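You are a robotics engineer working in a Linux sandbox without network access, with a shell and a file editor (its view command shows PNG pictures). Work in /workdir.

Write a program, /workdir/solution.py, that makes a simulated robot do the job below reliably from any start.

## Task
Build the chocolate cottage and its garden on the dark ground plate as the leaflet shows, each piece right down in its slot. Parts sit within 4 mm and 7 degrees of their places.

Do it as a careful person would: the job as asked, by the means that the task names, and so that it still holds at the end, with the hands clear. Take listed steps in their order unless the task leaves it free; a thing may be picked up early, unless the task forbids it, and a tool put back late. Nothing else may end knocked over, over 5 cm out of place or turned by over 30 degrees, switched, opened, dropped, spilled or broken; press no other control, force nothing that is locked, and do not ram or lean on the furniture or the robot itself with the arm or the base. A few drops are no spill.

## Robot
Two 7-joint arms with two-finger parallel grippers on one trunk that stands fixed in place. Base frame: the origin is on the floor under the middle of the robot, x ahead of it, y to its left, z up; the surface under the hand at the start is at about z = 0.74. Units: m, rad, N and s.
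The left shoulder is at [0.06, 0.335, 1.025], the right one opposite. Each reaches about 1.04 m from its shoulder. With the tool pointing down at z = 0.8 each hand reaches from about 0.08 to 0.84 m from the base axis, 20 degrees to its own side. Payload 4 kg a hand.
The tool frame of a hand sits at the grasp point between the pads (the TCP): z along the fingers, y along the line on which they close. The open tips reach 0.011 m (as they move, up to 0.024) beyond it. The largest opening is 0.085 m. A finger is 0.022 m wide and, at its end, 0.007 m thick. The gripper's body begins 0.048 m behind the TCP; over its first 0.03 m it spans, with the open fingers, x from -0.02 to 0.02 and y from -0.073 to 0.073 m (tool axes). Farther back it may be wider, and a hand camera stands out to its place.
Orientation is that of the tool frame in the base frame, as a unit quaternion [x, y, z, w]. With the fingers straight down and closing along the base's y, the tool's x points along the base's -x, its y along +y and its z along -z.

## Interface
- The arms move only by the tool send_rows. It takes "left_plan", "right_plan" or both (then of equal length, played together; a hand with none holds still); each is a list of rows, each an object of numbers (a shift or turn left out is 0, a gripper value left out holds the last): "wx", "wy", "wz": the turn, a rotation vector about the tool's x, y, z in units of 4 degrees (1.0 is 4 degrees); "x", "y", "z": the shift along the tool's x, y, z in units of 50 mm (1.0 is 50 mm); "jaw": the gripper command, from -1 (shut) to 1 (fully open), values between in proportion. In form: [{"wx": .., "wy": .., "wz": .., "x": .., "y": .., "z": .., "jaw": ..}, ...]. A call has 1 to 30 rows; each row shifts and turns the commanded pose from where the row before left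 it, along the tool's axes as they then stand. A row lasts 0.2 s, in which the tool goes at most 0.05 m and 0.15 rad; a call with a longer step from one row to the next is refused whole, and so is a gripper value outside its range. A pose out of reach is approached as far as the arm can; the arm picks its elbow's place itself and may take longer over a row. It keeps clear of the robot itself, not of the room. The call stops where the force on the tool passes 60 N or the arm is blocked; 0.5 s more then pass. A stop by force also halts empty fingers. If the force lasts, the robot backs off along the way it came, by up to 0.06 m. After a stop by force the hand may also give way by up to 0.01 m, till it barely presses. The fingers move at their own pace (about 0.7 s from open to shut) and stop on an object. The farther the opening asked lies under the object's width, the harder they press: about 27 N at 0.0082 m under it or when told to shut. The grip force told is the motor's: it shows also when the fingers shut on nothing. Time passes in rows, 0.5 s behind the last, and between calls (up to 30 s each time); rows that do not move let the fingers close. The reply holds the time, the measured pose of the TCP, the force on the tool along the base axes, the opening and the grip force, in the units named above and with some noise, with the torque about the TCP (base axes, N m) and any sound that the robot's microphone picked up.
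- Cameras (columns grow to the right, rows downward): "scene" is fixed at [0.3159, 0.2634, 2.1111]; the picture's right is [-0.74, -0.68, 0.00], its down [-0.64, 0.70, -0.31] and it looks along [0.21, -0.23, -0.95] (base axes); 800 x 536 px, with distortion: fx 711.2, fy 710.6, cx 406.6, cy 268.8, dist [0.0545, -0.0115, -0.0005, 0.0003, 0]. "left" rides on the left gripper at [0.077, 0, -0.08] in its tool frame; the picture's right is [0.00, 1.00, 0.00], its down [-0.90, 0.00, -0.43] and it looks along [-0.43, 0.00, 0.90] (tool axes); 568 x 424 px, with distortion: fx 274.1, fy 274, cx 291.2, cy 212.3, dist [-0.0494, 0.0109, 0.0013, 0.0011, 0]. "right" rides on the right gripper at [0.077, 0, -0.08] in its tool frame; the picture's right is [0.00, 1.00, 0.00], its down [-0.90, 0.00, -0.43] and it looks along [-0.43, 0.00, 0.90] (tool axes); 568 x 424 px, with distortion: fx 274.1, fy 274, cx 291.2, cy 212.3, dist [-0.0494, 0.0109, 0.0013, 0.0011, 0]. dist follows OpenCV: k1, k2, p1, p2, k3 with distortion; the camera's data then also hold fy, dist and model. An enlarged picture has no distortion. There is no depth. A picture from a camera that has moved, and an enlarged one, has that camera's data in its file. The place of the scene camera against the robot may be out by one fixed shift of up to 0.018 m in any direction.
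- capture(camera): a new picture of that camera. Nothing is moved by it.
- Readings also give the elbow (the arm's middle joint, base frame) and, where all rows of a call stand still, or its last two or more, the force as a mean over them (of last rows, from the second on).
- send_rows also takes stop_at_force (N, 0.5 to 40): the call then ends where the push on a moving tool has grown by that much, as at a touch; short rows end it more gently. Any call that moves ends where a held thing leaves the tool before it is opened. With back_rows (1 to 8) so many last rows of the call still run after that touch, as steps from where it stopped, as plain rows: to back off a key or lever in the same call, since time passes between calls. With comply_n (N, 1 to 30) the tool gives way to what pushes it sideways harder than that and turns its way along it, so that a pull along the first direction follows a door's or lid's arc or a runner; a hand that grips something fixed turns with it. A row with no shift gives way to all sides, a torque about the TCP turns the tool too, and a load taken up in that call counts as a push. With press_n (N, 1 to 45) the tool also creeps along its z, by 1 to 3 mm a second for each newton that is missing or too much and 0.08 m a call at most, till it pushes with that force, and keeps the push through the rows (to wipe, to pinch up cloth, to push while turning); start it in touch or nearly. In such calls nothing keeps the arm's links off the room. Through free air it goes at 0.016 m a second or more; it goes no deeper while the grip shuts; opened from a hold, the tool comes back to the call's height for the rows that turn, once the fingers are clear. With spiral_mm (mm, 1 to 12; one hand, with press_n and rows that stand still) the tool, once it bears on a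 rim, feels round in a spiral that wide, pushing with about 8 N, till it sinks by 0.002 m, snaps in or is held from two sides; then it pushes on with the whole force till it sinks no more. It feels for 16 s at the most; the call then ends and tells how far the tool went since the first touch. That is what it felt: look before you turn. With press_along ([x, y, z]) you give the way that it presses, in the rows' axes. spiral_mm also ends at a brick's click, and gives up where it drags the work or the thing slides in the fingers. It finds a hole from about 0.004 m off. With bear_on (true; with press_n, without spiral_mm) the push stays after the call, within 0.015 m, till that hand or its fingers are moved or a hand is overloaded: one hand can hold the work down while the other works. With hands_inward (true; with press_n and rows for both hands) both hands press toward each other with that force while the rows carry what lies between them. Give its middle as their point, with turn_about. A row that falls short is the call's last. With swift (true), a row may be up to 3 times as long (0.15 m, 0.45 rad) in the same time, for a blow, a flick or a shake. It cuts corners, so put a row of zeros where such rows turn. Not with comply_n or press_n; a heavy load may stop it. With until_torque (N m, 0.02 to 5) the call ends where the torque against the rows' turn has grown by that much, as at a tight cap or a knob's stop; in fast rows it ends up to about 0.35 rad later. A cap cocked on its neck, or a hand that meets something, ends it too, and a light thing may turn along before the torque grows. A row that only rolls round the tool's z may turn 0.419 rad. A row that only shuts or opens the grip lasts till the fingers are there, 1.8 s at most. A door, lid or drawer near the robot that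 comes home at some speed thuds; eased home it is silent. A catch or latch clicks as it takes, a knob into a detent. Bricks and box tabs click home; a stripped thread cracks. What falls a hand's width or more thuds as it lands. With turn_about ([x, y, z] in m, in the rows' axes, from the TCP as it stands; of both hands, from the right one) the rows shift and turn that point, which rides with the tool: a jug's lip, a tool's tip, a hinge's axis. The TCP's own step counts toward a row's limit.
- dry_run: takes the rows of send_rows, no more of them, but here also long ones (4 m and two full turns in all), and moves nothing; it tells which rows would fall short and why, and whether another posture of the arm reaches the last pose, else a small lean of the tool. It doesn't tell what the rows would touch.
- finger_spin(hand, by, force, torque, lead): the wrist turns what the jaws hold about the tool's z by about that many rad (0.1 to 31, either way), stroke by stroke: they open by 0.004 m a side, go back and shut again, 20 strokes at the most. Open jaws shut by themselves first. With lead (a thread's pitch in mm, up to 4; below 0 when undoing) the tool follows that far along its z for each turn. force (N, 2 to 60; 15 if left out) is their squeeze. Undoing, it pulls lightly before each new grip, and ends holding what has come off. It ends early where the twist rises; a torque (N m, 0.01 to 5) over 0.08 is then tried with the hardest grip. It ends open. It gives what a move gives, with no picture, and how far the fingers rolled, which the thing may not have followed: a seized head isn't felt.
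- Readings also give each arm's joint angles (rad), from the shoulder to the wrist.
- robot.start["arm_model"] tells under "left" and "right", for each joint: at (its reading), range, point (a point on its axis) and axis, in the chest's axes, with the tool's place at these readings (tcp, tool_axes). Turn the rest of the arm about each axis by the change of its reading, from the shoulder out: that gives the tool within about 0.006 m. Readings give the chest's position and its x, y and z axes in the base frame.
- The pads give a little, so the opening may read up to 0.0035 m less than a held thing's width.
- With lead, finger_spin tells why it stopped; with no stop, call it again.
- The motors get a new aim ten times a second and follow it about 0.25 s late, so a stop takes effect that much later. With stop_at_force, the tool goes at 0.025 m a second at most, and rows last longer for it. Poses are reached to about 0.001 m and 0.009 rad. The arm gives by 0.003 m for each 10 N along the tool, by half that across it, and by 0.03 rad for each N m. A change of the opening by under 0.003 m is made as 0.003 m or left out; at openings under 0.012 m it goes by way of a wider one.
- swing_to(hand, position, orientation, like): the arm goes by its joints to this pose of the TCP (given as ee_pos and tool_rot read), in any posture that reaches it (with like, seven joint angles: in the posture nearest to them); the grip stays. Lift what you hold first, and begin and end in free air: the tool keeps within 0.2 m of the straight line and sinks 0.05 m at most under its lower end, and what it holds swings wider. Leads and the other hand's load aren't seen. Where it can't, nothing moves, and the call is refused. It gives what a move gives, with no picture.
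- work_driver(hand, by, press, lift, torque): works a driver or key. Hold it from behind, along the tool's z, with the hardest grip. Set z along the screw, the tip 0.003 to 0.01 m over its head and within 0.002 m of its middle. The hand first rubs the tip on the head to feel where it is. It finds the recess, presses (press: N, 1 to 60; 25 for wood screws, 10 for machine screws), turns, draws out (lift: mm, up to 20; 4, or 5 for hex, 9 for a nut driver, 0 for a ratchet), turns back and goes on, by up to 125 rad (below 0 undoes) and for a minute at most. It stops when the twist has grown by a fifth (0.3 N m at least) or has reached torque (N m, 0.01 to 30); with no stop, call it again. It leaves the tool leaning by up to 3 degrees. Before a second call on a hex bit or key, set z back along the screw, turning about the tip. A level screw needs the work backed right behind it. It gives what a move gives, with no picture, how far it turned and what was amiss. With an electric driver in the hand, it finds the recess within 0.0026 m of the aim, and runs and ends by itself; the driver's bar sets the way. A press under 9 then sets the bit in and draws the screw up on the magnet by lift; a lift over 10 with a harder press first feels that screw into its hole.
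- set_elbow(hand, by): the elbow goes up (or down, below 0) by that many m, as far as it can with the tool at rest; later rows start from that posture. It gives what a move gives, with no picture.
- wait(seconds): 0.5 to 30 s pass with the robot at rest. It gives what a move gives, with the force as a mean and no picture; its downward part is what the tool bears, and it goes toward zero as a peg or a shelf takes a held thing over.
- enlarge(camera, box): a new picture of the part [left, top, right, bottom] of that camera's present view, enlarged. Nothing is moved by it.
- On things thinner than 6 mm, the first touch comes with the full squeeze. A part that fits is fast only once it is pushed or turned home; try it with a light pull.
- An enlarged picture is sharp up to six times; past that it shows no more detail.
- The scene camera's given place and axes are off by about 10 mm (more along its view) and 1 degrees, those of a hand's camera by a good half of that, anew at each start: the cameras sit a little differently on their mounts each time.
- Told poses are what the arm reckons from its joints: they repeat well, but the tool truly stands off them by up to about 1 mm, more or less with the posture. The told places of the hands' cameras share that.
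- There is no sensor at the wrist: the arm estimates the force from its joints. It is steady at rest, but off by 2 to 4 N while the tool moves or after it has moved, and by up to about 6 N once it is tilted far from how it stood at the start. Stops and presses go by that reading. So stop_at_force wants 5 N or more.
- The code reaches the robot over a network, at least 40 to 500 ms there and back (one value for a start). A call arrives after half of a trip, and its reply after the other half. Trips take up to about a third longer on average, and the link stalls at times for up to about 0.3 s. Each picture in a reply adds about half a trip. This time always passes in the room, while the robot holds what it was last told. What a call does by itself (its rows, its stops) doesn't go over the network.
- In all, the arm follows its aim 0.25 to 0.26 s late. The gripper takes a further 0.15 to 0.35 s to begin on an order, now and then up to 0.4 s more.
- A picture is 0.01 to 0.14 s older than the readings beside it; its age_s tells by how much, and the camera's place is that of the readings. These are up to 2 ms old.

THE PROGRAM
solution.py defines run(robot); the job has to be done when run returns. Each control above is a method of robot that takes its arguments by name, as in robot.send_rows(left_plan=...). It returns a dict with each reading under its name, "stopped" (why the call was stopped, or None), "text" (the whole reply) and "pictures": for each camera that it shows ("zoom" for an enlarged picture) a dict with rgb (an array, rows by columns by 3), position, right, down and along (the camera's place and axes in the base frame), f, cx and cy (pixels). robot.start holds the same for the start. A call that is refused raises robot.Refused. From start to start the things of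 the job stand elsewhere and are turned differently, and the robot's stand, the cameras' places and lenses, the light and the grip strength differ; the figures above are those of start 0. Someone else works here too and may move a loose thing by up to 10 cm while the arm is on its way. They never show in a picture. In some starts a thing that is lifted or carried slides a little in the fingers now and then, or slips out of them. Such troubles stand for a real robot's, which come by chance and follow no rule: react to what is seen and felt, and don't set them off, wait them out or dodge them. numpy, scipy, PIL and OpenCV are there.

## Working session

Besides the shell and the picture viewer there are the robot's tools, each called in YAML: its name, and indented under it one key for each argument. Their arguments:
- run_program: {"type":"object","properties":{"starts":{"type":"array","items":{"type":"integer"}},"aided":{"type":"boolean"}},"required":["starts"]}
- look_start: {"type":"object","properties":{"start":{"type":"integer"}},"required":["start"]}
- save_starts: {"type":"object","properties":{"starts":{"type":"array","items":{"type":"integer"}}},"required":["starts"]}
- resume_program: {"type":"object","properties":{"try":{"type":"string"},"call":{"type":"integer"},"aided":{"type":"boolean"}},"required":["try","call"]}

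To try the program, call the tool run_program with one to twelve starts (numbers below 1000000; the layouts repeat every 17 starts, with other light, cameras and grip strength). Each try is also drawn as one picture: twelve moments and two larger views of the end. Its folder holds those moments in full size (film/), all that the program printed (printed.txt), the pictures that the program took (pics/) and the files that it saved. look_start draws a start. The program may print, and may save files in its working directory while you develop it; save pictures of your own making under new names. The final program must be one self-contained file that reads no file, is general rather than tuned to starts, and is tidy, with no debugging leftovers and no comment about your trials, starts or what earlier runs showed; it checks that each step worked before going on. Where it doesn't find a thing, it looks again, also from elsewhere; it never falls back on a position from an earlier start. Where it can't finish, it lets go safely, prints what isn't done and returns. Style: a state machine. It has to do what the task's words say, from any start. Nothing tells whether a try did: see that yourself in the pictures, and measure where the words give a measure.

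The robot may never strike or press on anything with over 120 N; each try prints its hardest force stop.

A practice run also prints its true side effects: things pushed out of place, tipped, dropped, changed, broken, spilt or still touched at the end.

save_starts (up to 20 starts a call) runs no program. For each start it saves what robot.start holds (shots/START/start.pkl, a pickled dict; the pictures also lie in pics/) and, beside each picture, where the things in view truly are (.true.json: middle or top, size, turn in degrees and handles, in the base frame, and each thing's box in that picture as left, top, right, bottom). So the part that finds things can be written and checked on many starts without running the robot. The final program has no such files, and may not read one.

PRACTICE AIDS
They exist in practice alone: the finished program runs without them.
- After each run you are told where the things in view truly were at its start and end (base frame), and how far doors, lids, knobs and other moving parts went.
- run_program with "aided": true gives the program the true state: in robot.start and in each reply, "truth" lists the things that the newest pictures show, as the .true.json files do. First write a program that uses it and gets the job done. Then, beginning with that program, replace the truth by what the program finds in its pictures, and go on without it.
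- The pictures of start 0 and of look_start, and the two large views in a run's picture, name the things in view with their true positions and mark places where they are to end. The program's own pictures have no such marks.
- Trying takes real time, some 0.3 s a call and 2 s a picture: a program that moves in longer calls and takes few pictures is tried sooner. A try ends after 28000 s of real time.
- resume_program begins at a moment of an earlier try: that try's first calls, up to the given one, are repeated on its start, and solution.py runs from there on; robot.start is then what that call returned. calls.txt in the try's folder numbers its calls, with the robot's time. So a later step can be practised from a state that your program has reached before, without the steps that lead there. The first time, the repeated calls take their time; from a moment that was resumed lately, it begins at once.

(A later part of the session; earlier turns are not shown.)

```bash
cd /workdir; cat src/f_plan.py src/f_plan2.py
```

```text
# ---------------------------------------------------------------- planning grips

PICK_GAP, RELEASE_GAP = 6 * MM, 3.5 * MM       # between each open jaw and the part
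LEAST_ROOMS = (1.2 * MM, 0.3 * MM, -0.4 * MM)  # between the hand and other things, as far as need drives it
AMPLE_ROOM = 6 * MM
ACROSS = 0.17                                  # farther than this past the middle, a hand is on the other arm's side


@dataclass
class Grips:
    """Poses of the tool in a part's frame, with the part's width between the jaws and a cost for each."""
    tools: np.ndarray
    widths: np.ndarray
    costs: np.ndarray


def pinch_grips(kind, axis, width, across, along):
    """Every way to lay the pads on one pair of faces: from all sides, and from shallow to deep."""
    plane = pose(np.c_[X, Z, -Y], (0, 0, kind.shape.middle[2])) if axis is Z else pose(np.c_[np.cross(axis, Z), axis, Z])
    u, v = (np.linspace(a, b, round((b - a) / 1.5) + 1) * MM for a, b in (across, along))
    patch = np.array(list(product(u, [0], v)))
    patch = patch[kind.shape.distance(apply(plane, patch + Y * (width / 2 - 1.2) * MM), MM) <= 0.01 * MM]
    centre = apply(inv(plane), kind.shape.middle)
    enough = min(0.3 * len(patch), 110) if len(u) > 1 else min(0.9 * len(patch), 9)
    found = []
    for degrees in range(0, 360, 15):
        facing = turn(Y, degrees)
        x, _, z = apply(inv(facing), patch).T
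        grid = np.array(list(product(np.arange(x.min() - 8 * MM, x.max() + 9 * MM, (4 if len(u) > 1 else 2) * MM),
                                     np.arange(z.min() + 2 * MM, z.max() + 20 * MM, 1.5 * MM))))
        aside, depth = np.abs(x - grid[:, :1]), grid[:, 1:] - z
        under = (aside < 11 * MM) & (depth > 0)
        hold = np.clip(np.minimum(11 * MM - aside, depth) / (3 * MM), 0, 1).sum(1) / enough
        deepest = np.where(aside < 13 * MM, depth, 0).max(1)
        for (gx, gz), share, inside, deep in zip(*(v[(hold > 0.22) & (deepest < 26 * MM)] for v in (grid, hold, under, deepest))):
            lever = np.linalg.norm((patch[inside].mean(0) - centre) * ((40, 0, 40) if kind.soft else (18, 0, 2.4)))
            shallow = 0.6 * max(1 - deep / (22 * MM), 0)
            cost = 3 * max(1 - share, 0) ** 2 + lever + shallow + 0.5 * (kind.pinches[0][0] is not axis)
            tool = plane @ facing @ shift((gx, 0, gz - tip_reach(width * MM)))
            found += [(tool, width * MM, cost), (tool @ turn(Z, 180), width * MM, cost)]
    return found


@lru_cache(maxsize=None)
def grips_of(kind):
    return Grips(*map(np.array, zip(*[grip for pinch in kind.pinches for grip in pinch_grips(kind, *pinch)])))


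@dataclass
class Way:
    """How a hand visits a part: it hovers above it, and when empty it comes and goes by way of a step back."""
    part: np.ndarray
    grip: np.ndarray
    width: float
    back: float
    rise: float
    posture: np.ndarray

    def tool(self, kind, part):
        """The tool's pose for the part as it now stands."""
        return kind.nearest(part, self.part) @ self.grip


class Visit:
    """What it costs one arm to take a part at a pose, or leave it there, for each grip; worked out as needed."""

    def __init__(self, arm, kind, grips, part, things, gap_, rise, least):
        self.model, self.kind, self.grips, self.things = arm.model, kind, grips, things
        self.gap, self.rise, self.least = gap_, rise, least
        self.parts, self.ways = part @ kind.symmetries, {}
        self.tools = tools = self.parts[None] @ grips.tools[:, None]
        spare = np.minimum(self.model.spare_reach(tools), self.model.spare_reach(raised(tools, rise)))
        along = tools[..., :3, 2]
        outward = unit((part[:3, 3] - self.model.shoulder) * (1, 1, 0))
        costs = 0.35 * (np.arccos(np.clip(-along[..., 2], -1, 1)) / (45 * DEG)) ** 2 + 1.5 * np.maximum(-tools[..., 2, 0], 0)
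        costs += 2 * np.maximum(1 - spare / 0.06, 0) ** 2 + np.maximum(-along @ outward, 0)
        costs += 0.3 * np.maximum(self.model.side * along[..., 1], 0) + 0.1 * (1 - tools[..., :3, 0] @ outward)
        costs += 5 * max(-self.model.side * part[1, 3] - ACROSS, 0)
        self.costs = np.where((spare > 0.008 + 3 * least) & (along[..., 2] < 0.05), costs, np.inf)
        self.best = self.costs.min(1)

    def way(self, g):
        return self.ways.get((g, self.costs[g].argmin()))

    def refine(self, g):
        """Tests the most promising turn of the part for grip g, and rules out all that would fail likewise."""
        s = self.costs[g].argmin()
        if self.way(g) or not np.isfinite(self.costs[g, s]):
            return
        tool, width = self.tools[g, s], self.grips.widths[g]
        room, back, failures = self._room(tool, width)
        tracks = [] if failures else self.model.postures([raised(tool, self.rise), raised(tool, self.rise / 2), tool])
        if tracks:
            self.ways[g, s] = Way(self.parts[s], self.grips.tools[g], width, back, self.rise, tracks[0][1][0])
            extra = 1.6 * (1 - room / AMPLE_ROOM) ** 2 + tracks[0][0] + 3 * back
            self.costs[g] += [extra if k == s else 0 if (g, k) in self.ways else min(extra, 0.6) for k in range(len(self.parts))]
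        else:
            self.costs[g, s] = np.inf
            rest = np.isfinite(self.costs) & (self.grips.widths == width)[:, None]
            failures = failures or [lambda tools: np.abs(tools - tool).max((1, 2)) < 0.01]
            self.costs[rest] += np.where(np.all([fails(self.tools[rest]) for fails in failures], axis=0), np.inf, 0)
        self.best = self.costs.min(1)

    def _room(self, tool, width):
        """The hand's room and its step back; or else tests for the tool poses that fail as this one does."""
        wide, room = width + 2 * self.gap, AMPLE_ROOM
        for opening, heights in ((wide, (0,)), (width, (0, 8, 20, 40))):
            spare, fails = self._sweep(tool, opening, [(0, h * MM) for h in heights], self.things, self.least)
            room = min(room, spare)
            if room <= self.least:
                return room, 0, [fails]
        exits, everything = [], self.things + [Thing(self.kind.shape, self.parts[0])]
        for back in (0, 0.035):
            moves = [(back * k / 3, 0) for k in (1, 2, 3) if back] + [(back, h * MM) for h in (8, 16, 26, 40, 70)]
            least = self.least if back else max(self.least, min(room - MM, 2.5 * MM))
            spare, fails = self._sweep(tool, wide, moves, everything, least)
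            if spare > least:
                return min(room, spare + 2.5 * MM), back, []
            exits.append(fails)
        return room, 0, exits

    @staticmethod
    def _sweep(tool, opening, moves, things, least):
        def moved(tools, back, height):
            return raised(tools @ shift(-back * Z), height)

        points = hand_at(opening).skin
        cloud = swept(points, [moved(tool, *move) for move in moves])
        room = distances(cloud.reshape(-1, 3), things, AMPLE_ROOM).reshape(len(moves), -1)
        worst = room.min(1).argmin()
        hitting = np.argsort(room[worst])[:(room[worst] <= least).sum() or 1]
        witnesses = points[hitting[::len(hitting) // 3 + 1]]
        return room.min(), lambda tools: clearance(witnesses, moved(tools, *moves[worst]), things, AMPLE_ROOM) <= least


def serves(visits, g):
    """Whether grip g, once tested, serves each of the visits."""
    for visit in visits:
        visit.refine(g)
        if not visit.way(g):
            return False
    return True


def least_cost(grips, visits):
    """No grip serves all the visits at less."""
    return (grips.costs + sum(visit.best for visit in visits)).min()


def cheapest_grip(costs, visits, patience=600):
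    """The grip that serves all the visits at about the least cost, with that cost."""
    tested = []
    for count in range(patience):
        totals = costs + sum(visit.best for visit in visits)
        g = totals.argmin()
        if not np.isfinite(totals[g]) or (tested and min(tested)[0] < totals[g] + 0.02 * len(tested) + count / 300):
            break
        if serves(visits, g):
            tested.append((costs[g] + sum(visit.best[g] for visit in visits), g))
    return min(tested, default=(np.inf, None))


PASS_BACK = 0.07        # how far from its grip a hand waits in a hand-over


def hands_fit(kind, grips, widths, least=4 * MM):
    """Whether each hand can come and go, open, while the other one holds the part."""
    for hand, other in OTHER.items():
        path = [grips[hand] @ shift(-Z * back * MM) for back in (0, 12, 25, 45)]
        wide = hand_at(widths[hand] + 2 * PICK_GAP).skin
        if (clearance(wide, path, [Thing(hand_at(widths[other]), grips[other])], 6 * MM).min() < least
                or clearance(wide, path, [Thing(kind.shape, np.eye(4))], 3 * MM).min() < least / 2):
            return False
    return True


@dataclass
class Meeting:
    """The part's pose in a hand-over, the grips on it, and for each arm its postures while it waits and while it grips."""
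    cost: float
    part: np.ndarray
    grips: dict
    postures: dict


def meeting(kind, grips, widths, near, arms, relief):
    """Where both hands are at ease with these grips, near those postures, and low over a place where a fall does little harm."""
    left, right = grips["left"], grips["right"]
    apart = unit(left[:3, 2] - right[:3, 2])
    between = pose(aimed(apart, left[:3, 2] + right[:3, 2] + 0.01 * left[:3, 0]), (left[:3, 3] + right[:3, 3]) / 2)
    places = np.array(list(product(np.arange(0.53, 0.72, 0.045), np.arange(-0.16, 0.17, 0.04), range(-60, 300, 30))))
    parts = np.array([pose(aimed(-Y, spin(Y * dip * DEG) @ X), (x, y, 0)) for x, y, dip in places]) @ inv(between)
    points = [swept(hand_at(FULL_OPENING).corners[::3], [grip, grip @ shift(-PASS_BACK * Z)]).reshape(-1, 3) for grip in grips.values()]
    points += [apply(grip, sway(kind.shape, inv(grip), widths[hand])) for hand, grip in grips.items()]
    parts[:, 2, 3] += CARRY_ROOM + 0.01 - relief.room(swept(np.vstack(points), parts))
    middles = apply(parts, kind.shape.middle)
    costs = relief.harm(middles) + 3 * (middles[:, 2] - relief.level) + 2 * np.abs(middles[:, 1])
    for hand, arm in arms.items():
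        tools = parts @ grips[hand]
        costs += 0.2 * Rotation.from_matrix(arm.model.forward(near[hand])[0][0, :3, :3].T @ tools[:, :3, :3]).magnitude()
        costs += np.where(arm.model.spare_reach(tools) > 0.04, np.maximum(-tools[:, 0, 2], 0), np.inf)
    tried = np.zeros(len(costs))
    for _ in range(14):
        k, postures, strains = (costs + tried).argmin(), {}, 0
        for hand, arm in arms.items() if np.isfinite(costs[k]) else ():
            tracks = arm.model.postures([parts[k] @ grips[hand] @ shift(-PASS_BACK * Z), parts[k] @ grips[hand]])
            tracks = [(strain + 0.15 * np.abs(track[0] - near[hand]).max(), track) for strain, track in tracks if strain < 1.5]
            if not tracks:
                break
            strain, postures[hand] = min(tracks, key=lambda entry: entry[0])
            strains += strain
        if len(postures) == 2:
            return Meeting((costs[k] + strains) / 2, parts[k], grips, postures)
        tried += 2 * np.exp(-(((places - places[k]) / (0.08, 0.15, 30)) ** 2).sum(1))
    return None


def cheapest_pass(arms, giver, given, give_visits, taking, relief, patience=500):
    """The cheapest way to hand the part over so that the other hand can make its visit: cost, both grips, meeting."""
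    kind, taken, taker = taking.kind, taking.grips, OTHER[giver]
    crossed = kind.turns % 4 == 0
    offered = turn(Z, 90 * crossed) @ given.tools

    def costs():
        return given.costs + sum(visit.best for visit in give_visits), taken.costs + taking.best

    rows, columns = (np.nonzero(np.isfinite(v))[0] for v in costs())
    rows, columns = (np.random.default_rng(0).permutation(v)[:1500] for v in (rows, columns))
    pairs = 1 + offered[rows, :3, 2] @ taken.tools[columns, :3, 2].T
    pairs = np.where(pairs < 1.55, 0.8 * np.maximum(pairs - 0.7, 0), np.inf)
    for depth, apart in [(15, 30), (-10, 48), (-60, 95)][2 * (crossed and taken.widths[0] > 0.03):]:
        here, there = (apply(T, Z * depth * MM) for T in (offered[rows], taken.tools[columns]))
        pairs[cdist(here, there) < apart * MM] = np.inf
    for _ in range(patience if pairs.size else 0):
        giving, taking_costs = costs()
        totals = pairs + giving[rows, None] + taking_costs[columns]
        i, j = np.unravel_index(totals.argmin(), totals.shape)
        g, t = rows[i], columns[j]
        if not np.isfinite(totals[i, j]):
            break
        tested = all(visit.way(g) for visit in give_visits) and taking.way(t)
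        if not (serves(give_visits, g) and serves([taking], t) and tested):
            continue
        grips, widths = {giver: offered[g], taker: taken.tools[t]}, {giver: given.widths[g], taker: taken.widths[t]}
        near = {giver: give_visits[0].way(g).posture if give_visits else arms[giver].joints, taker: taking.way(t).posture}
        fitting = hands_fit(kind, grips, widths)
        place = fitting and meeting(kind, grips, widths, near, arms, relief)
        if place:
            return totals[i, j] + place.cost, g, t, place
        alike = [np.abs(T - T[k]).max((1, 2)) < (0.05 if fitting else 3.5 * MM) for T, k in ((offered[rows], i), (taken.tools[columns], j))]
        pairs[np.ix_(*alike)] = np.inf
    return np.inf, None, None, None


# ---------------------------------------------------------------- planning a piece's way

GOOD_COST, PASS_COST, RELAY_COST, GUESS_COST = 2.3, 1.8, 1.0, 10


@dataclass
class Plan:
    """Which hand takes a piece and how, where it is handed over if at all, and how it is set in its seat or on the table."""
    cost: float
    piece: Thing
    picker: Arm
    pick: Way
    placer: Arm
    place: Way
    meeting: Meeting = None
    relayed: bool = False


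def cheapest(plans):
    return min(filter(None, plans), key=lambda plan: plan.cost, default=None)


def price(plan):
    return plan.cost if plan else np.inf


class Planner:
    """Finds how a piece gets to a seat. A start is an arm, the grips open to it, and the visit it has to make first, if any."""

    def __init__(self, cell, piece, seat, least):
        self.cell, self.piece, self.seat, self.least = cell, piece, seat, least
        self.grips, self.others = grips_of(piece.kind), [thing for thing in cell.things if thing is not piece]
        self.relief = Relief(self.others, cell.plate, cell.level)
        self.placing = {arm: self.visit(arm, self.grips, seat) for arm in cell.arms.values()}

    def plan(self):
        """By one hand, by way of the table or by a hand-over, whichever costs least; None if nothing serves."""
        starts = [(arm, Grips(inv(self.piece.local)[None], np.array([arm.width]), np.zeros(1)), [])
                  for arm in self.placing if arm.load is self.piece] or self.starts(self.piece.pose)
        best = cheapest(self.direct(*start, self.seat) for start in starts)
        picking = min(cheapest_grip(grips.costs, visits)[0] for _, grips, visits in starts)
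        placing = min(cheapest_grip(self.grips.costs, [visit])[0] for visit in self.placing.values())
        if price(best) > picking + placing + PASS_COST + 0.7:
            best = cheapest([best] + [self.passed(*start) for start in starts])
        if price(best) > picking + placing + RELAY_COST + 1.5:
            best = cheapest([best, self.relayed(starts, placing, price(best))])
        return best

    def visit(self, arm, grips, part):
        corners, seated = apply(part, self.piece.shape.corners), part is self.seat
        tops = [thing.corners[:, 2].max() for thing in self.others if np.linalg.norm(thing.middle - part[:3, 3]) < 0.14]
        rise = max(max(tops, default=0) + 0.02 - corners[:, 2].min(), 0.04 if seated else 0.07)
        things = self.others + [self.cell.table, self.cell.backdrop(corners)]
        least = self.least if grips is self.grips else min(self.least, 0)
        return Visit(arm, self.piece.kind, grips, part, things, RELEASE_GAP if seated else PICK_GAP, rise, least)

    def starts(self, part):
        return [(arm, self.grips, [self.visit(arm, self.grips, part)]) for arm in self.placing]

    def direct(self, arm, grips, picking, goal):
        leaving = self.placing[arm] if picking and goal is self.seat else self.visit(arm, grips, goal)
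        cost, g = cheapest_grip(grips.costs, picking + [leaving])
        return None if g is None else Plan(cost, self.piece, arm, picking[0].way(g) if picking else None, arm, leaving.way(g))

    def passed(self, arm, grips, picking):
        taker = self.cell.other(arm)
        cost, g, t, place = cheapest_pass(self.cell.arms, arm.hand, grips, picking, self.placing[taker], self.relief)
        return place and Plan(cost + PASS_COST, self.piece, arm, picking[0].way(g) if picking else None,
                              taker, self.placing[taker].way(t), place)

    def depots(self):
        """Poses in which the piece may rest on free parts of the table, each with the cost of its place."""
        kind, level = self.piece.kind, self.cell.level
        spots = np.array(list(product(np.arange(0.5, 0.8, 0.01), np.arange(-0.55, 0.55, 0.01), [level + 4 * MM])))
        costs = self.relief.harm(spots) + 3 * np.maximum(np.abs(spots[:, 1]) - 0.12, 0) + 3 * np.maximum(spots[:, 0] - 0.68, 0)
        ranks = costs + 30 * (0.06 - distances(spots, self.others, 0.06))
        for _ in range(5):
            k = ranks.argmin()
            ranks[np.linalg.norm(spots - spots[k], axis=1) < 0.06] = np.inf
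            for rest in kind.rests:
                for heading in np.arange(0, 360 / (1 + kind.alike_upside_down if rest % 180 else kind.turns), 20):
                    depot = kind.levelled(shift(spots[k] * (1, 1, 0)) @ kind.resting(rest, heading, level))
                    distance, angle = gap(kind.nearest(depot, self.piece.pose), self.piece.pose)
                    if (distance > 0.03 or angle > 0.7) and clearance(kind.shape.skin, depot, self.others, 0.01)[0] > 6 * MM:
                        yield costs[k], depot

    def relayed(self, starts, placing, budget):
        """The cheapest plan that sets the piece down where it can be gripped anew, counting the way on from there."""
        options, best = [], None
        for harm, depot in self.depots():
            again = self.starts(depot)
            guess = GUESS_COST + placing + min(least_cost(grips, picking) for _, grips, picking in again)
            onward = min(guess, *(least_cost(grips, picking + [self.placing[arm]]) for arm, grips, picking in again))
            for arm, grips, picking in starts:
                first = least_cost(grips, picking + [self.visit(arm, grips, depot)])
                options.append((RELAY_COST + harm + first + onward, harm, guess, depot, (arm, grips, picking)))
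        for count, (bound, harm, guess, depot, start) in enumerate(sorted(options, key=lambda option: option[0])[:60]):
            if bound + 0.05 * count >= min(budget, price(best)):
                break
            plan = self.direct(*start, depot)
            if plan:
                onward = cheapest(self.direct(*again, self.seat) for again in self.starts(depot))
                plan.cost, plan.relayed = plan.cost + RELAY_COST + harm + min(price(onward), guess), True
                best = cheapest([best, plan])
        return best
```

```bash
cd /workdir; cat src/h_cell.py
```

```text
# ---------------------------------------------------------------- the work cell

TABLE_HEIGHT = 0.74
HEADROOM = 0.14         # nothing on the table stands higher, but for the leaflet at its back
TABLE = Shape([box((400, 1300), (-800, 800), (-40, 0), "table", exact=False)])
BACKDROP = Shape([plank([(0, 0), (160, 340), (400, 340), (400, 0)], 800, "table", exact=False)])
MOUNT_DOUBT, STATION_DOUBT = (6, 6, 6, 0.6, 0.6, 0.6), (0.8, 0.8, 0.8, 0.15, 0.15, 0.15)
SURE, CERTAIN = 0.7, 0.85       # the share of its edges that a thing has to show to be found again, or at first

# Doubts about the place of a piece that should stand in its seat or its rack, in the piece's axes.
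MISFITS = [(0, (0.6, 0.6, 0.4, 0.4, 0.4, 1), 0), (0.1, (2, 2, 2, 2, 2, 3), 0), (0.17, (4, 4, 6, 10, 6, 6), 0)]


def halo(shape, T, margin):
    """Corners of a box round the shape at this pose."""
    return apply(T, shape.frame + np.sign(shape.frame - shape.middle) * margin)


class Cell:
    """The two arms and what is known of the things on the table."""

    def __init__(self, robot):
        self.rig = Rig(robot)
        self.arms = {hand: Arm(self.rig, hand) for hand in HANDS}
        self.table = Thing(TABLE, shift(Z * TABLE_HEIGHT))
        self.missing = [Thing(kind.shape, np.eye(4), kind=kind) for kind in [PLATE, *RACKS, *LOOSE]]
        self.plate, self.strays, self.doubt = self.missing[0], set(), MOUNT_DOUBT
        self.inventory = self.missing + [Thing(kind.shape, standing(x, y, RACK_FLOOR), root, kind)
                                         for root in self.missing for kind, x, y in RACKS.get(root.kind, ())]

    @property
    def things(self):
        """All that stands on the table at a known place."""
        return [t for t in self.inventory if t.chain[0] in self.inventory and t.chain[0] not in self.missing]

    @property
    def level(self):
        return self.table.pose[2, 3]

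    @property
    def floor(self):
        return self.level + HEADROOM

    def family(self, root):
        return [thing for thing in self.inventory if root in thing.chain]

    def other(self, arm):
        return self.arms[OTHER[arm.hand]]

    def backdrop(self, points):
        """A leaning wall right behind the plate and these points, where the leaflet may stand."""
        return Thing(BACKDROP, shift((np.vstack([points, self.plate.corners])[:, 0].max() + 0.025, 0, self.level)))

    def lose(self, thing, astray=False):
        """Forgets where the thing is. A stray may lie anyhow, and is taken before the others of its kind."""
        thing.put(thing.pose)
        self.missing.append(thing)
        self.strays |= {thing} if astray else set()

    # ------------------------------------------------------------ moving

    def router(self, arm, low=False):
        scene = arm, self.other(arm), self.things + [self.table], self.floor
        return Carrier(*scene, Relief(self.things, self.plate, self.level)) if low else Router(*scene)

    def reach(self, arm, goal, posture, apart=0.02, low=False):
        """Takes the tool to the goal if there is a way, and if the other hand is so far from it."""
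        hems_in = -arm.side * goal[1, 3] > ACROSS and not self.is_parked(self.other(arm))
        if hems_in or not self.router(arm).arms_are_apart(posture, [goal], apart):
            return False
        detour, departed = False, False
        for _ in range(4):
            legs = self.router(arm, low).route(arm.tool, arm.joints, goal, posture, detour)
            if legs is None:
                break
            if legs[0][1] is None and len(legs) > 1 and not departed:
                arm.go(legs[0][0])
                departed = True
                continue
            try:
                for target, q in legs:
                    arm.go(target) if q is None else arm.swing(target, q)
                return True
            except Refusal:
                detour = True
        return False

    def travel(self, arm, goal, posture):
        """Takes the tool to the goal, with a load low if it can; the other arm makes way if it has to."""
        other = self.other(arm)
        if arm.side * (other.tool[1, 3] - goal[1, 3]) > 0.03:
            self.park(other)
        for low in (True, False) if arm.load else (False,):
            if self.reach(arm, goal, posture, low=low) or self.park(other) and self.reach(arm, goal, posture, low=low):
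                return
        if not (self.park(arm) and self.park(other) and self.reach(arm, goal, posture)):
            raise Setback(f"the {arm.hand} arm finds no free way")

    @staticmethod
    def is_parked(arm):
        return np.abs(arm.model.rest(arm.joints[6]) - arm.joints).max() < 0.2

    def park(self, arm):
        posture = arm.model.rest(arm.joints[6])
        return self.is_parked(arm) or self.reach(arm, arm.model.forward(posture)[0][0], posture)

    def easiest(self, arm, tool):
        """The posture for a tool pose that is least awkward and least far, with its cost."""
        options = [(strain + 0.2 * np.abs(track[0] - arm.joints).max(), track[0]) for strain, track in arm.model.postures([tool])]
        return min(options, key=lambda option: option[0], default=(np.inf, None))

    def outlook(self, arm, focus, distance, *angles):
        """A list of the nearest tool pose, from this distance on, that looks at the focus from high enough and in reach."""
        tools = np.array([lookout(arm, focus, distance + more, *angles) for more in np.arange(0, 0.16, 0.025)])
        return list(tools[(swept(arm.outline, tools)[..., 2].min(1) > self.floor) & (arm.model.spare_reach(tools) > 0.025)][:1])

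    def face(self, arm, focus, distance, elevation, azimuth, rolls=(0, 60, -60)):
        """Points the arm's camera at the focus, about as asked; false if it can't."""
        options = []
        for lower, roll in product((0, 10, 20), rolls):
            for tool in self.outlook(arm, focus, distance, elevation - lower, azimuth, roll):
                cost, posture = self.easiest(arm, tool)
                cost += lower / 10 + 0.4 * bool(roll) + 10 * np.linalg.norm(tool[:3, 3] - focus)
                options += [(cost, tool, posture)] * (posture is not None)
        return any(self.reach(arm, tool, posture) or self.park(self.other(arm)) and self.reach(arm, tool, posture)
                   for _, tool, posture in sorted(options, key=lambda option: option[0])[:3])

    def lay_down(self, arm):
        """Lowers the load, however it is held, onto a free part of the table, and lets it go."""
        piece, points, relief = arm.load, arm.outline, Relief(self.things, self.plate, self.level)
        middle, lowest = piece.middle, apply(arm.tool, points)[:, 2].min()
        places = np.array(list(product(np.arange(0.52, 0.8, 0.02), np.arange(-0.5, 0.51, 0.02))))
        for place in places[np.argsort(relief.harm(places) + 2 * np.linalg.norm(places - middle[:2], axis=1))]:
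            spot = shift(np.r_[place - middle[:2], self.level - lowest]) @ arm.tool
            above = raised(spot, HEADROOM)
            if arm.model.spare_reach(np.array([spot, above])).min() > 0.02:
                room = clearance(points, line(above, spot), self.things, 0.02).min()
                posture = self.easiest(arm, above)[1] if room > 0.015 else None
                if posture is not None:
                    self.travel(arm, above, posture)
                    arm.way_out = 0.03, above[2, 3]
                    arm.set_down(spot)
                    self.lose(piece, astray=True)
                    return arm.withdraw()
        raise Setback("there is no room to lay the piece down")

    def doubt_meter(self, holder, part):
        """A function that tells how unsure the load's corners are at this pose, for a pose of the watching hand."""
        arm, ghost = self.other(holder), Thing(holder.load.shape, part).loosen((1, 1, 1, 1, 1, 1))
        tool = part @ inv(holder.load.local)
        things = self.things + holder.forearm_at(tool) + [Thing(hand_at(holder.opening), tool)]
        known = information(holder.sight(tool, things, 2), ghost) + np.diag((4 * ghost.spread) ** -2.0)
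        known[5, 5] += 1e6 * (holder.load.kind.turns == ROUND)
        levers = [np.c_[np.eye(3), np.cross(corner - ghost.middle, np.eye(3))] for corner in apply(part, ghost.shape.frame)]

        def doubt(spot):
            covariance = np.linalg.inv(known + information(arm.sight(spot, things + [Thing(hand_at(arm.opening), spot)], 2), ghost))
            return np.sqrt(max(np.trace(lever @ covariance @ lever.T) for lever in levers))
        return doubt

    def watch(self, holder, part, path):
        """Brings the free hand to where its camera tells most about the load, here and at that pose, clear of the path."""
        arm, shape = self.other(holder), holder.load.shape
        busy = [Thing(hand_at(holder.opening + 2 * RELEASE_GAP), T) for T in path] + holder.forearm_at(path[0]) + holder.body
        there, here = self.doubt_meter(holder, part), self.doubt_meter(holder, holder.load.pose)
        outline, options = arm.outline, []
        spots = [lookout(arm, apply(part, shape.middle), *angles) for angles in product((0.23, 0.3), (30, 44, 60), range(-60, 121, 20))]
        for spot in [arm.tool] + spots:
            sight = arm.sight(spot, [])
            if (arm.model.spare_reach(spot) > 0.03 and apply(spot, outline)[:, 2].min() > self.floor - 0.005
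                    and sight.shows(sight.project(halo(shape, part, 0.03))[0]).all()
                    and clearance(outline, spot, busy + [self.backdrop(part[:3, 3])], 0.04)[0] > 0.03):
                options.append(((there(spot) + 0.1 * here(spot)) / (0.3 * MM) + 0.3 * bool(gap(spot, arm.tool)[0] > MM), spot))
        options = sorted(options, key=lambda option: option[0])[:12]
        options = [(cost + extra / 2, spot, q) for cost, spot in options for extra, q in [self.easiest(arm, spot)] if q is not None]
        for _, spot, posture in sorted(options, key=lambda option: option[0]):
            staying = gap(spot, arm.tool)[0] < MM
            if distances(arm.model.bones(arm.joints if staying else posture), busy, 0.09).min() > 0.08:
                if staying or self.reach(arm, spot, posture):
                    return
        if not self.park(arm):
            raise Setback(f"the {arm.hand} hand cannot make way")

    # ------------------------------------------------------------ looking

    def look(self, arm, around=None):
        view = arm.view(self.things + [part for each in self.arms.values() for part in each.body], around)
        view.station.free(self.doubt, arm.mount.local)
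        return view

    def register(self, views, root, spread, without=None):
        """Finds a thing that stands on the table anew, near its known place; gives the share of its edges seen."""
        family = [thing for thing in self.family(root) if thing is not without]
        fit(views, [root.loosen((spread, spread, 0, 0, 0, spread * 0.9))], family, rounds=0)
        for view in views:
            fit([view], [view.station], family, rounds=0)
        fit(views, [root] + [view.station for view in views], family, searches=0)
        return support(views, family)

    def find_plate(self, views, spread):
        if not views or self.register(views, self.plate, spread) < SURE - 0.1:
            self.lose(self.plate)
            raise Setback("the plate is not where it was")

    def look_round(self, spots, distance, count, around=None):
        """Views from the places that show most of the spots, and from different sides."""
        focus, views, seen = spots.mean(0), [], []

        def shown(sight):
            eye = sight.pose[:3, 3]
            free = cast(sight.things, eye, unit(spots - eye))[0] > np.linalg.norm(spots - eye, axis=1) - 2 * MM
            return unit(eye - focus), free & sight.shows(sight.project(spots)[0])

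        def gain(option):
            arm, tool, _ = option
            way, worth = shown(arm.sight(tool, self.things + self.other(arm).body))
            for earlier, old in seen:
                worth = worth * np.where(old, 0.1 + 0.5 * min(np.linalg.norm(way - earlier), 1), 1)
            return worth.sum() * (1 if -arm.side * tool[1, 3] < ACROSS else 0.4)

        options = [(arm, tool, angles) for arm in self.arms.values() if not arm.load
                   for angles in product((38, 55, 78), range(-60, 121, 30)) for tool in self.outlook(arm, focus, distance, *angles)]
        for _ in range(min(count + 6, len(options))):
            arm, _, angles = options.pop(np.argmax([gain(option) for option in options]))
            arm.set_jaws(FULL_OPENING)
            if self.face(arm, focus, distance, *angles):
                views.append(self.look(arm, around))
                fit(views[-1:], [views[-1].station], self.things, rounds=1)
                seen.append(shown(views[-1]))
                if len(views) == count:
                    break
        return views

    def close_looks(self, piece, count, margin=0.03):
        spots = apply(piece.pose, piece.shape.speckle[0][:150])
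        return self.look_round(spots, 0.25, count, halo(piece.shape, piece.pose, margin))

    def recheck(self, piece, place, views):
        """Fits a piece anew, in doubt also from elsewhere; unless it is at this place, it is taken as lost."""
        place = piece.kind.nearest(place, piece.pose)
        for last in (False, True):
            piece.put(place, piece.parent)
            views = views + (self.close_looks(piece, 2) if last else [])
            refind(views, piece.free(np.zeros(6)), MISFITS)
            share, count = agreement(views, [piece])
            if piece.kind.sits_at(piece.pose, place) and (share > 0.5 and count > 15 or last and (share > 0.35 or count <= 15)):
                piece.put(blend(place, piece.pose, 0.6), piece.parent)
                return True
        self.lose(piece, astray=True)
        return False

    def review(self, views, things):
        """Rechecks the pieces that the views don't show as they should."""
        for thing in things:
            share, count = agreement(views, [thing])
            if thing.kind.pinches and share < 0.5 and count > 30:
                self.recheck(thing, thing.pose, [])

    def identify(self, arm, view, root):
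        """Places a missing thing if the view shows it resting as usual, and a close look bears that out."""
        family = self.family(root)
        for poses in guesses(view, root.kind, self.level)[:3]:
            if view.shows(view.project(apply(poses[0], root.shape.skin))[0]).mean() < 0.85:
                continue
            close, verdicts = self.look(arm, halo(root.shape, poses[0], 0.02)), []
            for T in poses:
                root.put(T)
                close.station.change = np.zeros(6)
                fit([close], [root.loosen((6, 6, 0, 0, 0, 7)), close.station], family, searches=2)
                verdicts.append((support([close], family) * (exposure(close, family) > 0.65), root.pose))
            share, T = max(verdicts, key=lambda verdict: verdict[0])
            if share > CERTAIN:
                root.put(T)
                self.missing.remove(root)
                view.things += family
                for thing in self.things:
                    if thing.parent is None and thing.kind in LOOSE and thing is not root:
                        if distances(thing.corners, family, MM).min() < -2 * MM:
                            self.lose(thing)
                return

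    def search(self, wanted):
        """Looks from one place after another for things that rest as usual; pieces that don't show so are strays."""
        last = [t.middle[:2] for t in wanted if t.middle[2] > self.level - 0.1] or [(0.7, 0)] * (self.plate in wanted)
        places = [(y >= 0, x, y, 65, 20) for x, y in last[:1]] + [(y < 0, x, y, 55, 50) for x, y in last[:1]]
        places += [(left, x, y if left else -y, elevation, azimuth) for x, y, elevation, azimuth in (
            (0.7, 0.33, 65, 0), (0.8, 0.15, 55, 40), (0.8, 0.48, 55, -20), (0.6, 0.1, 75, 60), (0.6, 0.5, 75, -30),
            (0.88, 0.3, 50, 10)) for left in (True, False)]
        for left, x, y, elevation, azimuth in places:
            if not set(wanted) & set(self.missing):
                return
            arm = self.arms["left" if left else "right"]
            if not arm.load:
                arm.set_jaws(FULL_OPENING)
                if self.face(arm, np.array([x, y, self.level]), 0.36, elevation, azimuth):
                    view = self.look(arm)
                    for root in [thing for thing in wanted if thing in self.missing]:
                        self.identify(arm, view, root)
        for thing in set(wanted) & set(self.missing):
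            if not thing.kind.pinches:
                raise Setback(f"the {thing.kind.name} is not found")
            self.strays.add(thing)

    def pin_down(self, piece, views):
        """Places a stray if the views show it resting about where it is thought to be."""
        span, verdicts = piece.shape.radius + 0.015, []
        ground = Ground(self.things + [self.table], np.maximum(piece.middle - span, (-1, -1, self.level)), piece.middle + span, piece.shape)
        options = likely_poses(views, piece.kind, ground, [piece.pose])[:5]
        for score, T in options:
            piece.put(piece.kind.levelled(T))
            fit(views, [piece.loosen((2, 2, 2, 4, 4, 4))], [piece], searches=2)
            share = support(views, [piece]) - 30 * max(ground.unrest(piece.pose[None])[0] - 2 * MM, 0)
            hints = agreement(views, [piece], plain=False)[0] + score / max(options[0][0], 0.1)
            verdicts.append((share + 0.5 * hints, share, piece.pose))
        _, share, T = max(verdicts, key=lambda verdict: verdict[0])
        if share < SURE - 0.05:
            return False
        piece.put(piece.kind.levelled(T))
        under = [base for base in self.things if not base.kind.pinches and np.isfinite(cast([base], piece.middle, -Z[None])[0][0])]
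        piece.put(piece.pose, *under[:1])
        self.missing.remove(piece)
        return True

    def hints(self, piece, views, place):
        """Poses round this place, apart from each other, at which the views may show a stray; the leaflet's prints count least."""
        back, found, apart = self.plate.corners[:, 0].max() + 0.03, [], []
        for near, far, worth in ((max(place[0] - 0.2, BENCH[0, 0]), back, 1), (back, place[0] + 0.2, 0.2)):
            if far > near + 0.02 and len(views) > 1:
                low, high = np.array([near, place[1] - 0.2, self.level]), np.array([far, place[1] + 0.2, self.floor])
                ground = Ground(self.things + [self.table], low, high, piece.shape)
                found += [(score * worth, T) for score, T in likely_poses(views, piece.kind, ground, [piece.pose])]
        for score, T in sorted(found, key=lambda entry: -entry[0]):
            if score > 0.007 and all(np.linalg.norm(apply(T - old, piece.shape.middle)) > 0.03 for old in apart):
                apart.append(T)
        return apart[:3]

    def hunt(self, piece):
        """Finds a stray however it lies, beginning where it was last, and makes sure of the pieces near it."""
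        last, before = np.clip(piece.middle[:2], *BENCH + [(0.14, 0.1), (-0.2, -0.1)]), piece.pose
        places = sorted(product((0.6, 0.8), np.arange(-0.48, 0.49, 0.24)), key=lambda place: np.linalg.norm(place - last))
        for place in [last, *np.array(places)]:
            spots = np.array([(*place + step, self.level + 0.02) for step in product(np.linspace(-0.13, 0.13, 11), repeat=2)])
            views = self.look_round(spots, 0.32, 4)
            for T in self.hints(piece, views, place):
                piece.put(T)
                views = self.close_looks(piece, 3) + views
                if self.pin_down(piece, views[:3]):
                    for view in views:
                        view.things.append(piece)
                    for thing in self.things:
                        if thing.kind.pinches and thing is not piece and cdist([thing.middle[:2]], [last, piece.middle[:2]]).min() < 0.13:
                            self.recheck(thing, thing.pose, views)
                    return
            piece.put(before)
        raise Setback(f"the {piece.kind.name} is not found")

    def calibrate(self):
        """Finds from views of the plate how the cameras sit and how high the table is."""
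        views = []
        for arm in self.arms.values():
            before = len(views)
            for elevation, azimuth, roll in ((62, 10, 0), (42, -25, 0), (62, 10, -115), (42, 75, 0)):
                if self.face(arm, self.plate.middle, 0.29, elevation, azimuth, [roll * arm.side]):
                    view = self.look(arm)
                    fit([view], [view.station.allow((8, 8, 8, 1, 1, 1))], [self.plate], searches=2)
                    if agreement([view], [self.plate])[0] > SURE:
                        views.append(view)
            if len(views) - before < 3:
                self.lose(self.plate)
                raise Setback(f"the {arm.hand} camera does not show the plate where it was")
            self.park(arm)
        frames = [arm.mount.free(MOUNT_DOUBT) for arm in self.arms.values()] + [self.plate.loosen((10, 10, 3, 0, 0, 2))]
        fit(views, frames + [view.station.allow((0.5, 0.5, 0.5, 0.08, 0.08, 0.08)) for view in views], [self.plate], 0, 3)
        self.table.put(shift(Z * self.plate.pose[2, 3]))
        self.doubt = STATION_DOUBT
```

```bash
cd /workdir; cat src/i_job.py
```

```text
# ---------------------------------------------------------------- the job

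GATE = 2.5 * MM                 # a piece is lined up this far over a gap that it has to enter
IN_LINE = 0.6 * MM
PUSHES = ((7, 1.3 * MM), (12, 2.5 * MM))        # force, and how near to its goal it has to bring the piece
NUDGES = np.array([(0, 0), (0, 0), (0, 0), (0, 1), (0, -1), (1, 0), (-1, 0), (1, 1), (-1, -1), (1, -1), (-1, 1)]) * 0.8 * MM
TRIES = 30                      # so often it may choose anew or recover before it gives up, unless it gets further


class State(Enum):
    SURVEY = auto()
    CHOOSE = auto()
    LOCATE = auto()
    PICK = auto()
    HAND_OVER = auto()
    SET_DOWN = auto()
    CARRY = auto()
    ALIGN = auto()
    INSERT = auto()
    RELEASE = auto()
    CHECK = auto()
    INSPECT = auto()
    RECOVER = auto()
    GIVE_UP = auto()
    DONE = auto()


class Job:
    """The state machine: each state is the method of its name, and gives the next state."""

    def __init__(self, robot):
        self.cell, self.steps = Cell(robot), leaflet_steps()
        self.state, self.failed, self.tries, self.fewest = State.SURVEY, None, 0, len(self.steps)
        self.step, self.plan, self.stage, self.pecks = self.steps[0], None, 0, 0

    def run(self):
        while self.state is not State.DONE:
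            self.tries += self.state in (State.CHOOSE, State.RECOVER)
            self.state = self.state if self.tries <= TRIES else State.GIVE_UP
            try:
                self.state = getattr(self, self.state.name.lower())()
            except Setback as setback:
                print(f"Setback in {self.state.name}: {setback}")
                self.state, self.failed = State.RECOVER, self.state

    def seated(self, step):
        """The piece that sits in the step's seat, if there is one."""
        seat = self.cell.plate.pose @ step.seat
        pieces = [thing for thing in self.cell.family(self.cell.plate) if thing.kind is step.kind]
        return next((piece for piece in pieces if step.kind.sits_at(piece.pose, seat)), None)

    @property
    def todo(self):
        return [step for step in self.steps if not self.seated(step)]

    @property
    def seat(self):
        """Where the piece of this step is let go."""
        return raised(self.cell.plate.pose @ self.step.seat, self.step.let_go * MM)

    @property
    def narrows(self):
        """The heights of the gaps that the piece has yet to enter."""
        return [height * MM for height in self.step.narrows[self.stage:]]

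    @property
    def onward(self):
        """The state in which the plan goes on with the piece in a hand."""
        return State.HAND_OVER if self.plan.meeting else State.SET_DOWN if self.plan.relayed else State.CARRY

    # ------------------------------------------------------------ finding and choosing

    def survey(self):
        cell = self.cell
        if cell.doubt == MOUNT_DOUBT:
            cell.search([cell.plate])
            cell.calibrate()
        cell.search([thing for thing in cell.missing if thing not in cell.strays])
        for piece in [thing for thing in cell.missing if thing in cell.strays]:
            cell.hunt(piece)
        return State.CHOOSE

    def choose(self):
        cell, todo = self.cell, self.todo
        if cell.missing:
            return State.SURVEY
        if not todo:
            return State.INSPECT
        held, placed = [arm.load for arm in cell.arms.values() if arm.load], [self.seated(step) for step in self.steps]
        self.step = next((step for step in todo if held and step.kind is held[0].kind), todo[0])
        spare = sorted((t for t in cell.things if t.kind is self.step.kind and t not in placed), key=lambda t: t.middle[0])
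        for least in LEAST_ROOMS:
            self.plan = None
            for piece in held or [thing for thing in spare if thing in cell.strays] or spare:
                if price(self.plan) > GOOD_COST:
                    self.plan = cheapest([self.plan, Planner(cell, piece, self.seat, least).plan()])
            if self.plan:
                return State.LOCATE if self.plan.pick else self.onward
        raise Setback(f"no grip takes the {self.step.name} to its place")

    def locate(self):
        """Looks at the piece from right above its grip."""
        cell, piece, arm, way = self.cell, self.plan.piece, self.plan.picker, self.plan.pick
        tool, root = way.tool(piece.kind, piece.pose), piece.chain[0]
        hover = raised(tool @ shift(-0.045 * Z), way.rise)
        if arm.model.spare_reach(hover) < 0.012:
            hover = raised(tool @ shift(-way.back * Z), way.rise)
        arm.set_jaws(FULL_OPENING)
        if not cell.router(arm).arms_are_apart(way.posture, [tool, raised(tool, way.rise), hover]):
            cell.park(cell.other(arm))
        cell.travel(arm, hover, way.posture)
        view = cell.look(arm, halo(piece.shape, piece.pose, 0.02 if root is piece else 0.05))
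        if cell.register([view], root, 4) < (0.5 if root in cell.strays else SURE):
            cell.lose(root)
            raise Setback(f"the {root.kind.name} is not where it was")
        if root is not piece and agreement([view], [piece])[0] < 0.65 and not cell.recheck(piece, piece.pose, [view]):
            raise Setback(f"the {piece.kind.name} is not where it was")
        distance, angle = gap(tool, way.tool(piece.kind, piece.pose))
        stayed = gap(arm.tool, hover)[0] < 5 * MM
        return State.PICK if stayed and distance < 8 * MM and angle < 6 * DEG else State.CHOOSE

    # ------------------------------------------------------------ taking

    def pick(self):
        piece, arm, way = self.plan.piece, self.plan.picker, self.plan.pick
        tool = way.tool(piece.kind, piece.pose)
        off = tool @ shift(-way.back * Z)
        arm.set_jaws(way.width + 2 * PICK_GAP)
        arm.go(raised(off, way.rise))
        arm.way_out = way.back, tool[2, 3] + way.rise
        arm.go(raised(off, 0.04 * (not way.back)), pace=4 * MM, stop_at_force=10)
        view = self.cell.look(arm, halo(piece.shape, piece.pose, 0.02))
        fit([view], [view.station], self.cell.family(piece.chain[0]))
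        share, count = agreement([view], [piece])
        if share < 0.35 and count > 15:
            self.cell.lose(piece.chain[0])
            raise Setback(f"the {piece.kind.name} is no longer where it was")
        arm.go(raised(off, 0.012 * (not way.back)), tool, pace=4 * MM, stop_at_force=10)
        arm.settle(tool)
        arm.grip(piece, way)
        arm.withdraw()
        return self.onward

    def hand_over(self):
        cell, plan = self.cell, self.plan
        piece, giver, taker, way, meet = plan.piece, plan.picker, plan.placer, plan.place, plan.meeting
        taker.set_jaws(FULL_OPENING)
        cell.travel(giver, meet.part @ meet.grips[giver.hand], meet.postures[giver.hand][-1])
        offered = piece.kind.nearest(piece.pose, meet.part)
        piece.put(offered, giver.station)
        giver.note_grip()
        if not cell.reach(taker, offered @ way.grip @ shift(-PASS_BACK * Z), meet.postures[taker.hand][0], 3 * MM):
            raise Setback("the hands find no way to meet")
        views = [cell.look(arm, halo(piece.shape, piece.pose, 0.02)) for arm in (giver, taker)]
        self.find_in_hand(giver, views, [view.station for view in views], [])
        tool = taker.told(piece.pose @ way.grip)
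        distance, angle = gap(offered @ way.grip, piece.pose @ way.grip)
        grips, widths = {giver.hand: inv(piece.local), taker.hand: way.grip}, {giver.hand: giver.width, taker.hand: way.width}
        if distance > 0.02 or angle > 10 * DEG or not hands_fit(piece.kind, grips, widths, least=MM):
            return State.CHOOSE
        taker.set_jaws(way.width + 2 * PICK_GAP)
        taker.go(tool @ shift(-0.045 * Z))
        taker.way_out = PASS_BACK, 0
        taker.go(tool, pace=4 * MM, stop_at_force=10)
        taker.settle(tool)
        taker.grip(piece, way)
        taker.way_out, giver.way_out = None, taker.way_out
        giver.let_go(PICK_GAP)
        giver.withdraw()
        plan.picker, plan.pick, plan.meeting = taker, None, None
        return State.CARRY

    @staticmethod
    def find_in_hand(arm, views, frames, others):
        """Finds the held piece's pose in the hand, together with the frames that place the other things."""
        piece = arm.load
        slid = refind(views, piece, arm.slips) > arm.slips[0][0]
        fit(views, frames + [piece], others + [piece], searches=0)
        share, count = agreement(views, [piece])
        if share < 0.25 and count > 20:
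            raise Setback(f"the {piece.kind.name} is not seen in the hand")
        seen = share > 0.75 and count > 20
        if seen or slid:
            arm.slips = SLIPS[not seen:]
            arm.note_grip()

    # ------------------------------------------------------------ placing

    def can_leave(self, part, gap_):
        """Whether the hand, holding the piece as it now does, can leave it at this pose."""
        arm, way = self.plan.placer, self.plan.place
        tool, things = part @ inv(arm.load.local), self.cell.things + [self.cell.table]
        distance, angle = gap(tool, part @ way.grip)
        room = clearance(hand_at(way.width + 2 * gap_).skin, tool, things, 2 * MM)[0]
        return room > -0.5 * MM and arm.model.spare_reach(tool) > 0.004 and distance < 0.025 and angle < 15 * DEG

    def set_down(self):
        """Leaves the piece on the table, to be gripped anew."""
        cell, piece, arm, way = self.cell, self.plan.piece, self.plan.placer, self.plan.place
        cell.travel(arm, raised(way.part @ way.grip, way.rise), way.posture)
        self.find_in_hand(arm, [cell.look(arm, halo(piece.shape, piece.pose, 0.02))], [], [])
        if not self.can_leave(way.part, PICK_GAP):
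            return State.CHOOSE
        arm.way_out = way.back, (way.part @ way.grip)[2, 3] + way.rise
        arm.set_down(way.part @ inv(piece.local))
        piece.put(way.part)
        cell.strays.add(piece)
        arm.withdraw()
        return State.CHOOSE

    def carry(self):
        cell, piece, arm, way = self.cell, self.plan.piece, self.plan.placer, self.plan.place
        part = piece.kind.nearest(self.seat, way.part)
        tool = part @ inv(piece.local)
        cell.travel(arm, raised(tool, way.rise), way.posture)
        self.stage, self.pecks = 0, 0
        cell.other(arm).set_jaws(FULL_OPENING)
        path = [tool, raised(tool, way.rise / 2), raised(tool @ shift(-way.back * Z), way.rise)]
        cell.watch(arm, raised(part, self.narrows[-1] + GATE), path)
        arm.way_out = way.back, arm.tool[2, 3]
        self.measure(wide=True)
        return State.ALIGN

    def measure(self, wide=False):
        """Finds the plate and the held piece with both cameras."""
        cell, piece, arm = self.cell, self.plan.piece, self.plan.placer
        around = np.vstack([halo(piece.shape, piece.pose, 0.015), halo(piece.shape, self.seat, 0.04)])
        views = [cell.look(each, around) for each in (arm, cell.other(arm))]
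        cell.find_plate(views, 4 if wide else 1.5)
        self.find_in_hand(arm, views, [cell.plate] + [view.station for view in views], cell.family(cell.plate))

    def offset(self):
        """The seat that the held piece is meant for, its height over it, and how far its lower edge strays from it."""
        piece, seats = self.plan.piece, self.step.slants[self.stage:] + (self.step.seat,)
        seat = piece.kind.nearest(self.cell.plate.pose @ seats[0], piece.pose)
        if piece.kind.turns == ROUND:
            seat = pose(aimed(Z, piece.pose[:3, 0]), seat[:3, 3])
        seat = shift(np.r_[NUDGES[self.pecks], 0] @ self.cell.plate.pose[:3, :3].T) @ seat
        errors = piece.corners - apply(seat, piece.shape.corners)
        heights = apply(seat, piece.shape.corners)[:, 2] - seat[2, 3]
        stray = np.linalg.norm(errors[:, :2], axis=1) / (1 + np.maximum(heights - self.narrows[0], 0) / 0.03)
        return seat, errors[:, 2].mean(), stray.max()

    def align(self):
        """Lines the piece up over the next gap."""
        piece, arm, gate = self.plan.piece, self.plan.placer, self.narrows[0] + GATE
        for attempt in range(6):
            if not self.can_leave(piece.kind.nearest(self.seat, self.plan.place.part), RELEASE_GAP):
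                arm.withdraw()
                return State.CHOOSE
            seat, height, stray = self.offset()
            if abs(height - gate) < 1.5 * MM and stray < (IN_LINE + 0.15 * MM * attempt) * self.step.leeway:
                return State.INSERT
            level = blend(piece.pose, raised(seat, height), 1 if stray > 2 * MM else 0.7)
            target = arm.told(raised(level, gate - height) @ inv(piece.local))
            if height > gate + 6 * MM:
                arm.go(raised(target, height - gate), pace=5 * MM)
                arm.go(target, pace=4 * MM, stop_at_force=10)
                arm.settle(target)
            else:
                arm.go(*[raised(arm.tool, gate - height)] * bool(height < gate - MM), target, pace=3 * MM)
            self.measure()
        raise Setback(f"the {self.step.name} does not come in line")

    def insert(self):
        """Lowers the piece through the gap; where it stands on the rim, it is lined up anew."""
        arm, narrow = self.plan.placer, self.narrows[0]
        goal = self.narrows[1] + GATE if len(self.narrows) > 1 else self.step.let_go * MM
        for force, home in PUSHES:
            drop = self.offset()[1] - (goal or -1.5 * MM)
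            arm.follow(line(arm.tool, raised(arm.tool, -drop), 2 * MM), stop_at_force=force)
            self.measure()
            _, height, stray = self.offset()
            if height < goal + home:
                self.stage, self.pecks = self.stage + 1, 0
                return State.ALIGN if self.narrows else State.RELEASE
            if height > narrow - 2.5 * MM or stray > 1.5 * MM * self.step.leeway:
                break
        self.pecks += 1
        if self.pecks == len(NUDGES):
            raise Setback(f"the {self.step.name} does not go in")
        return State.ALIGN

    def release(self):
        piece, arm = self.plan.piece, self.plan.placer
        piece.put(raised(piece.pose, -self.step.let_go * MM), self.cell.plate)
        arm.let_go(RELEASE_GAP)
        arm.withdraw()
        return State.CHECK

    def check(self):
        """Makes sure of the piece just placed, and of the earlier ones that show beside it."""
        cell, piece, arm = self.cell, self.plan.piece, self.plan.placer
        arm.set_jaws(FULL_OPENING)
        views = [cell.look(each, halo(piece.shape, piece.pose, 0.04)) for each in (arm, cell.other(arm))]
        cell.register(views, cell.plate, 2, without=piece)
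        if not cell.recheck(piece, cell.plate.pose @ self.step.seat, views):
            raise Setback(f"the {self.step.name} is not in its place")
        print(f"The {self.step.name} is in its place.")
        cell.strays.discard(piece)
        cell.review(views, [thing for thing in cell.family(cell.plate) if thing is not piece])
        if len(self.todo) < self.fewest:
            self.tries, self.fewest = 0, len(self.todo)
        for each in cell.arms.values():
            each.model.shunned.clear()
        return State.CHOOSE

    # ------------------------------------------------------------ ending

    def inspect(self):
        """Looks the finished work over from four sides, and takes the hands away."""
        cell, views = self.cell, []
        for arm in cell.arms.values():
            for azimuth in (5, 80):
                if cell.face(arm, cell.plate.middle + 0.04 * Z, 0.28, 38, azimuth):
                    views.append(cell.look(arm, np.vstack([thing.corners for thing in cell.family(cell.plate)])))
            cell.park(arm)
        cell.find_plate(views, 4)
        for step in self.steps:
            piece = self.seated(step)
            if not (piece and cell.recheck(piece, cell.plate.pose @ step.seat, views)):
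                raise Setback(f"the {step.name} is not in its place")
        for arm in cell.arms.values():
            cell.park(arm)
        print("The cottage and its garden are built.")
        return State.DONE

    def recover(self):
        """Notes what was lost, or else which postures did not serve, and takes the hands out of narrow places."""
        cell = self.cell
        for arm in cell.arms.values():
            arm.slips = SLIPS[1:]
            if arm.load and not arm.holds(arm.load.kind):
                cell.lose(arm.load, astray=True)
                arm.load = None
        for arm, posture in () if cell.missing else self.postures_tried():
            arm.model.shunned.append(posture)
        if self.failed is State.PICK and self.plan.piece in cell.things:
            cell.lose(self.plan.piece, astray=True)
        for arm in cell.arms.values():
            arm.withdraw()
            if arm.load and self.failed is State.CHOOSE:
                cell.lay_down(arm)
        return State.CHOOSE

    def postures_tried(self):
        plan = self.plan
        if self.failed in (State.LOCATE, State.PICK):
            return [(plan.picker, plan.pick.posture)]
        if self.failed is State.HAND_OVER and plan.meeting:
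            return [(self.cell.arms[hand], track[0]) for hand, track in plan.meeting.postures.items()]
        if self.failed in (State.SET_DOWN, State.CARRY, State.ALIGN, State.INSERT):
            watcher = self.cell.other(plan.placer)
            return [(plan.placer, plan.place.posture), (watcher, watcher.joints)]
        return []

    def give_up(self):
        """Lays down what the hands hold, and takes them away."""
        for arm in self.cell.arms.values():
            try:
                arm.withdraw()
                if arm.load and arm.holds(arm.load.kind):
                    self.cell.lay_down(arm)
                self.cell.park(arm)
            except Setback as setback:
                print(f"The {arm.hand} hand stays where it is: {setback}")
        print("Not done: " + (", ".join(step.name for step in self.todo) or "the last look at the finished work"))
        return State.DONE


def run(robot):
    Job(robot).run()
```

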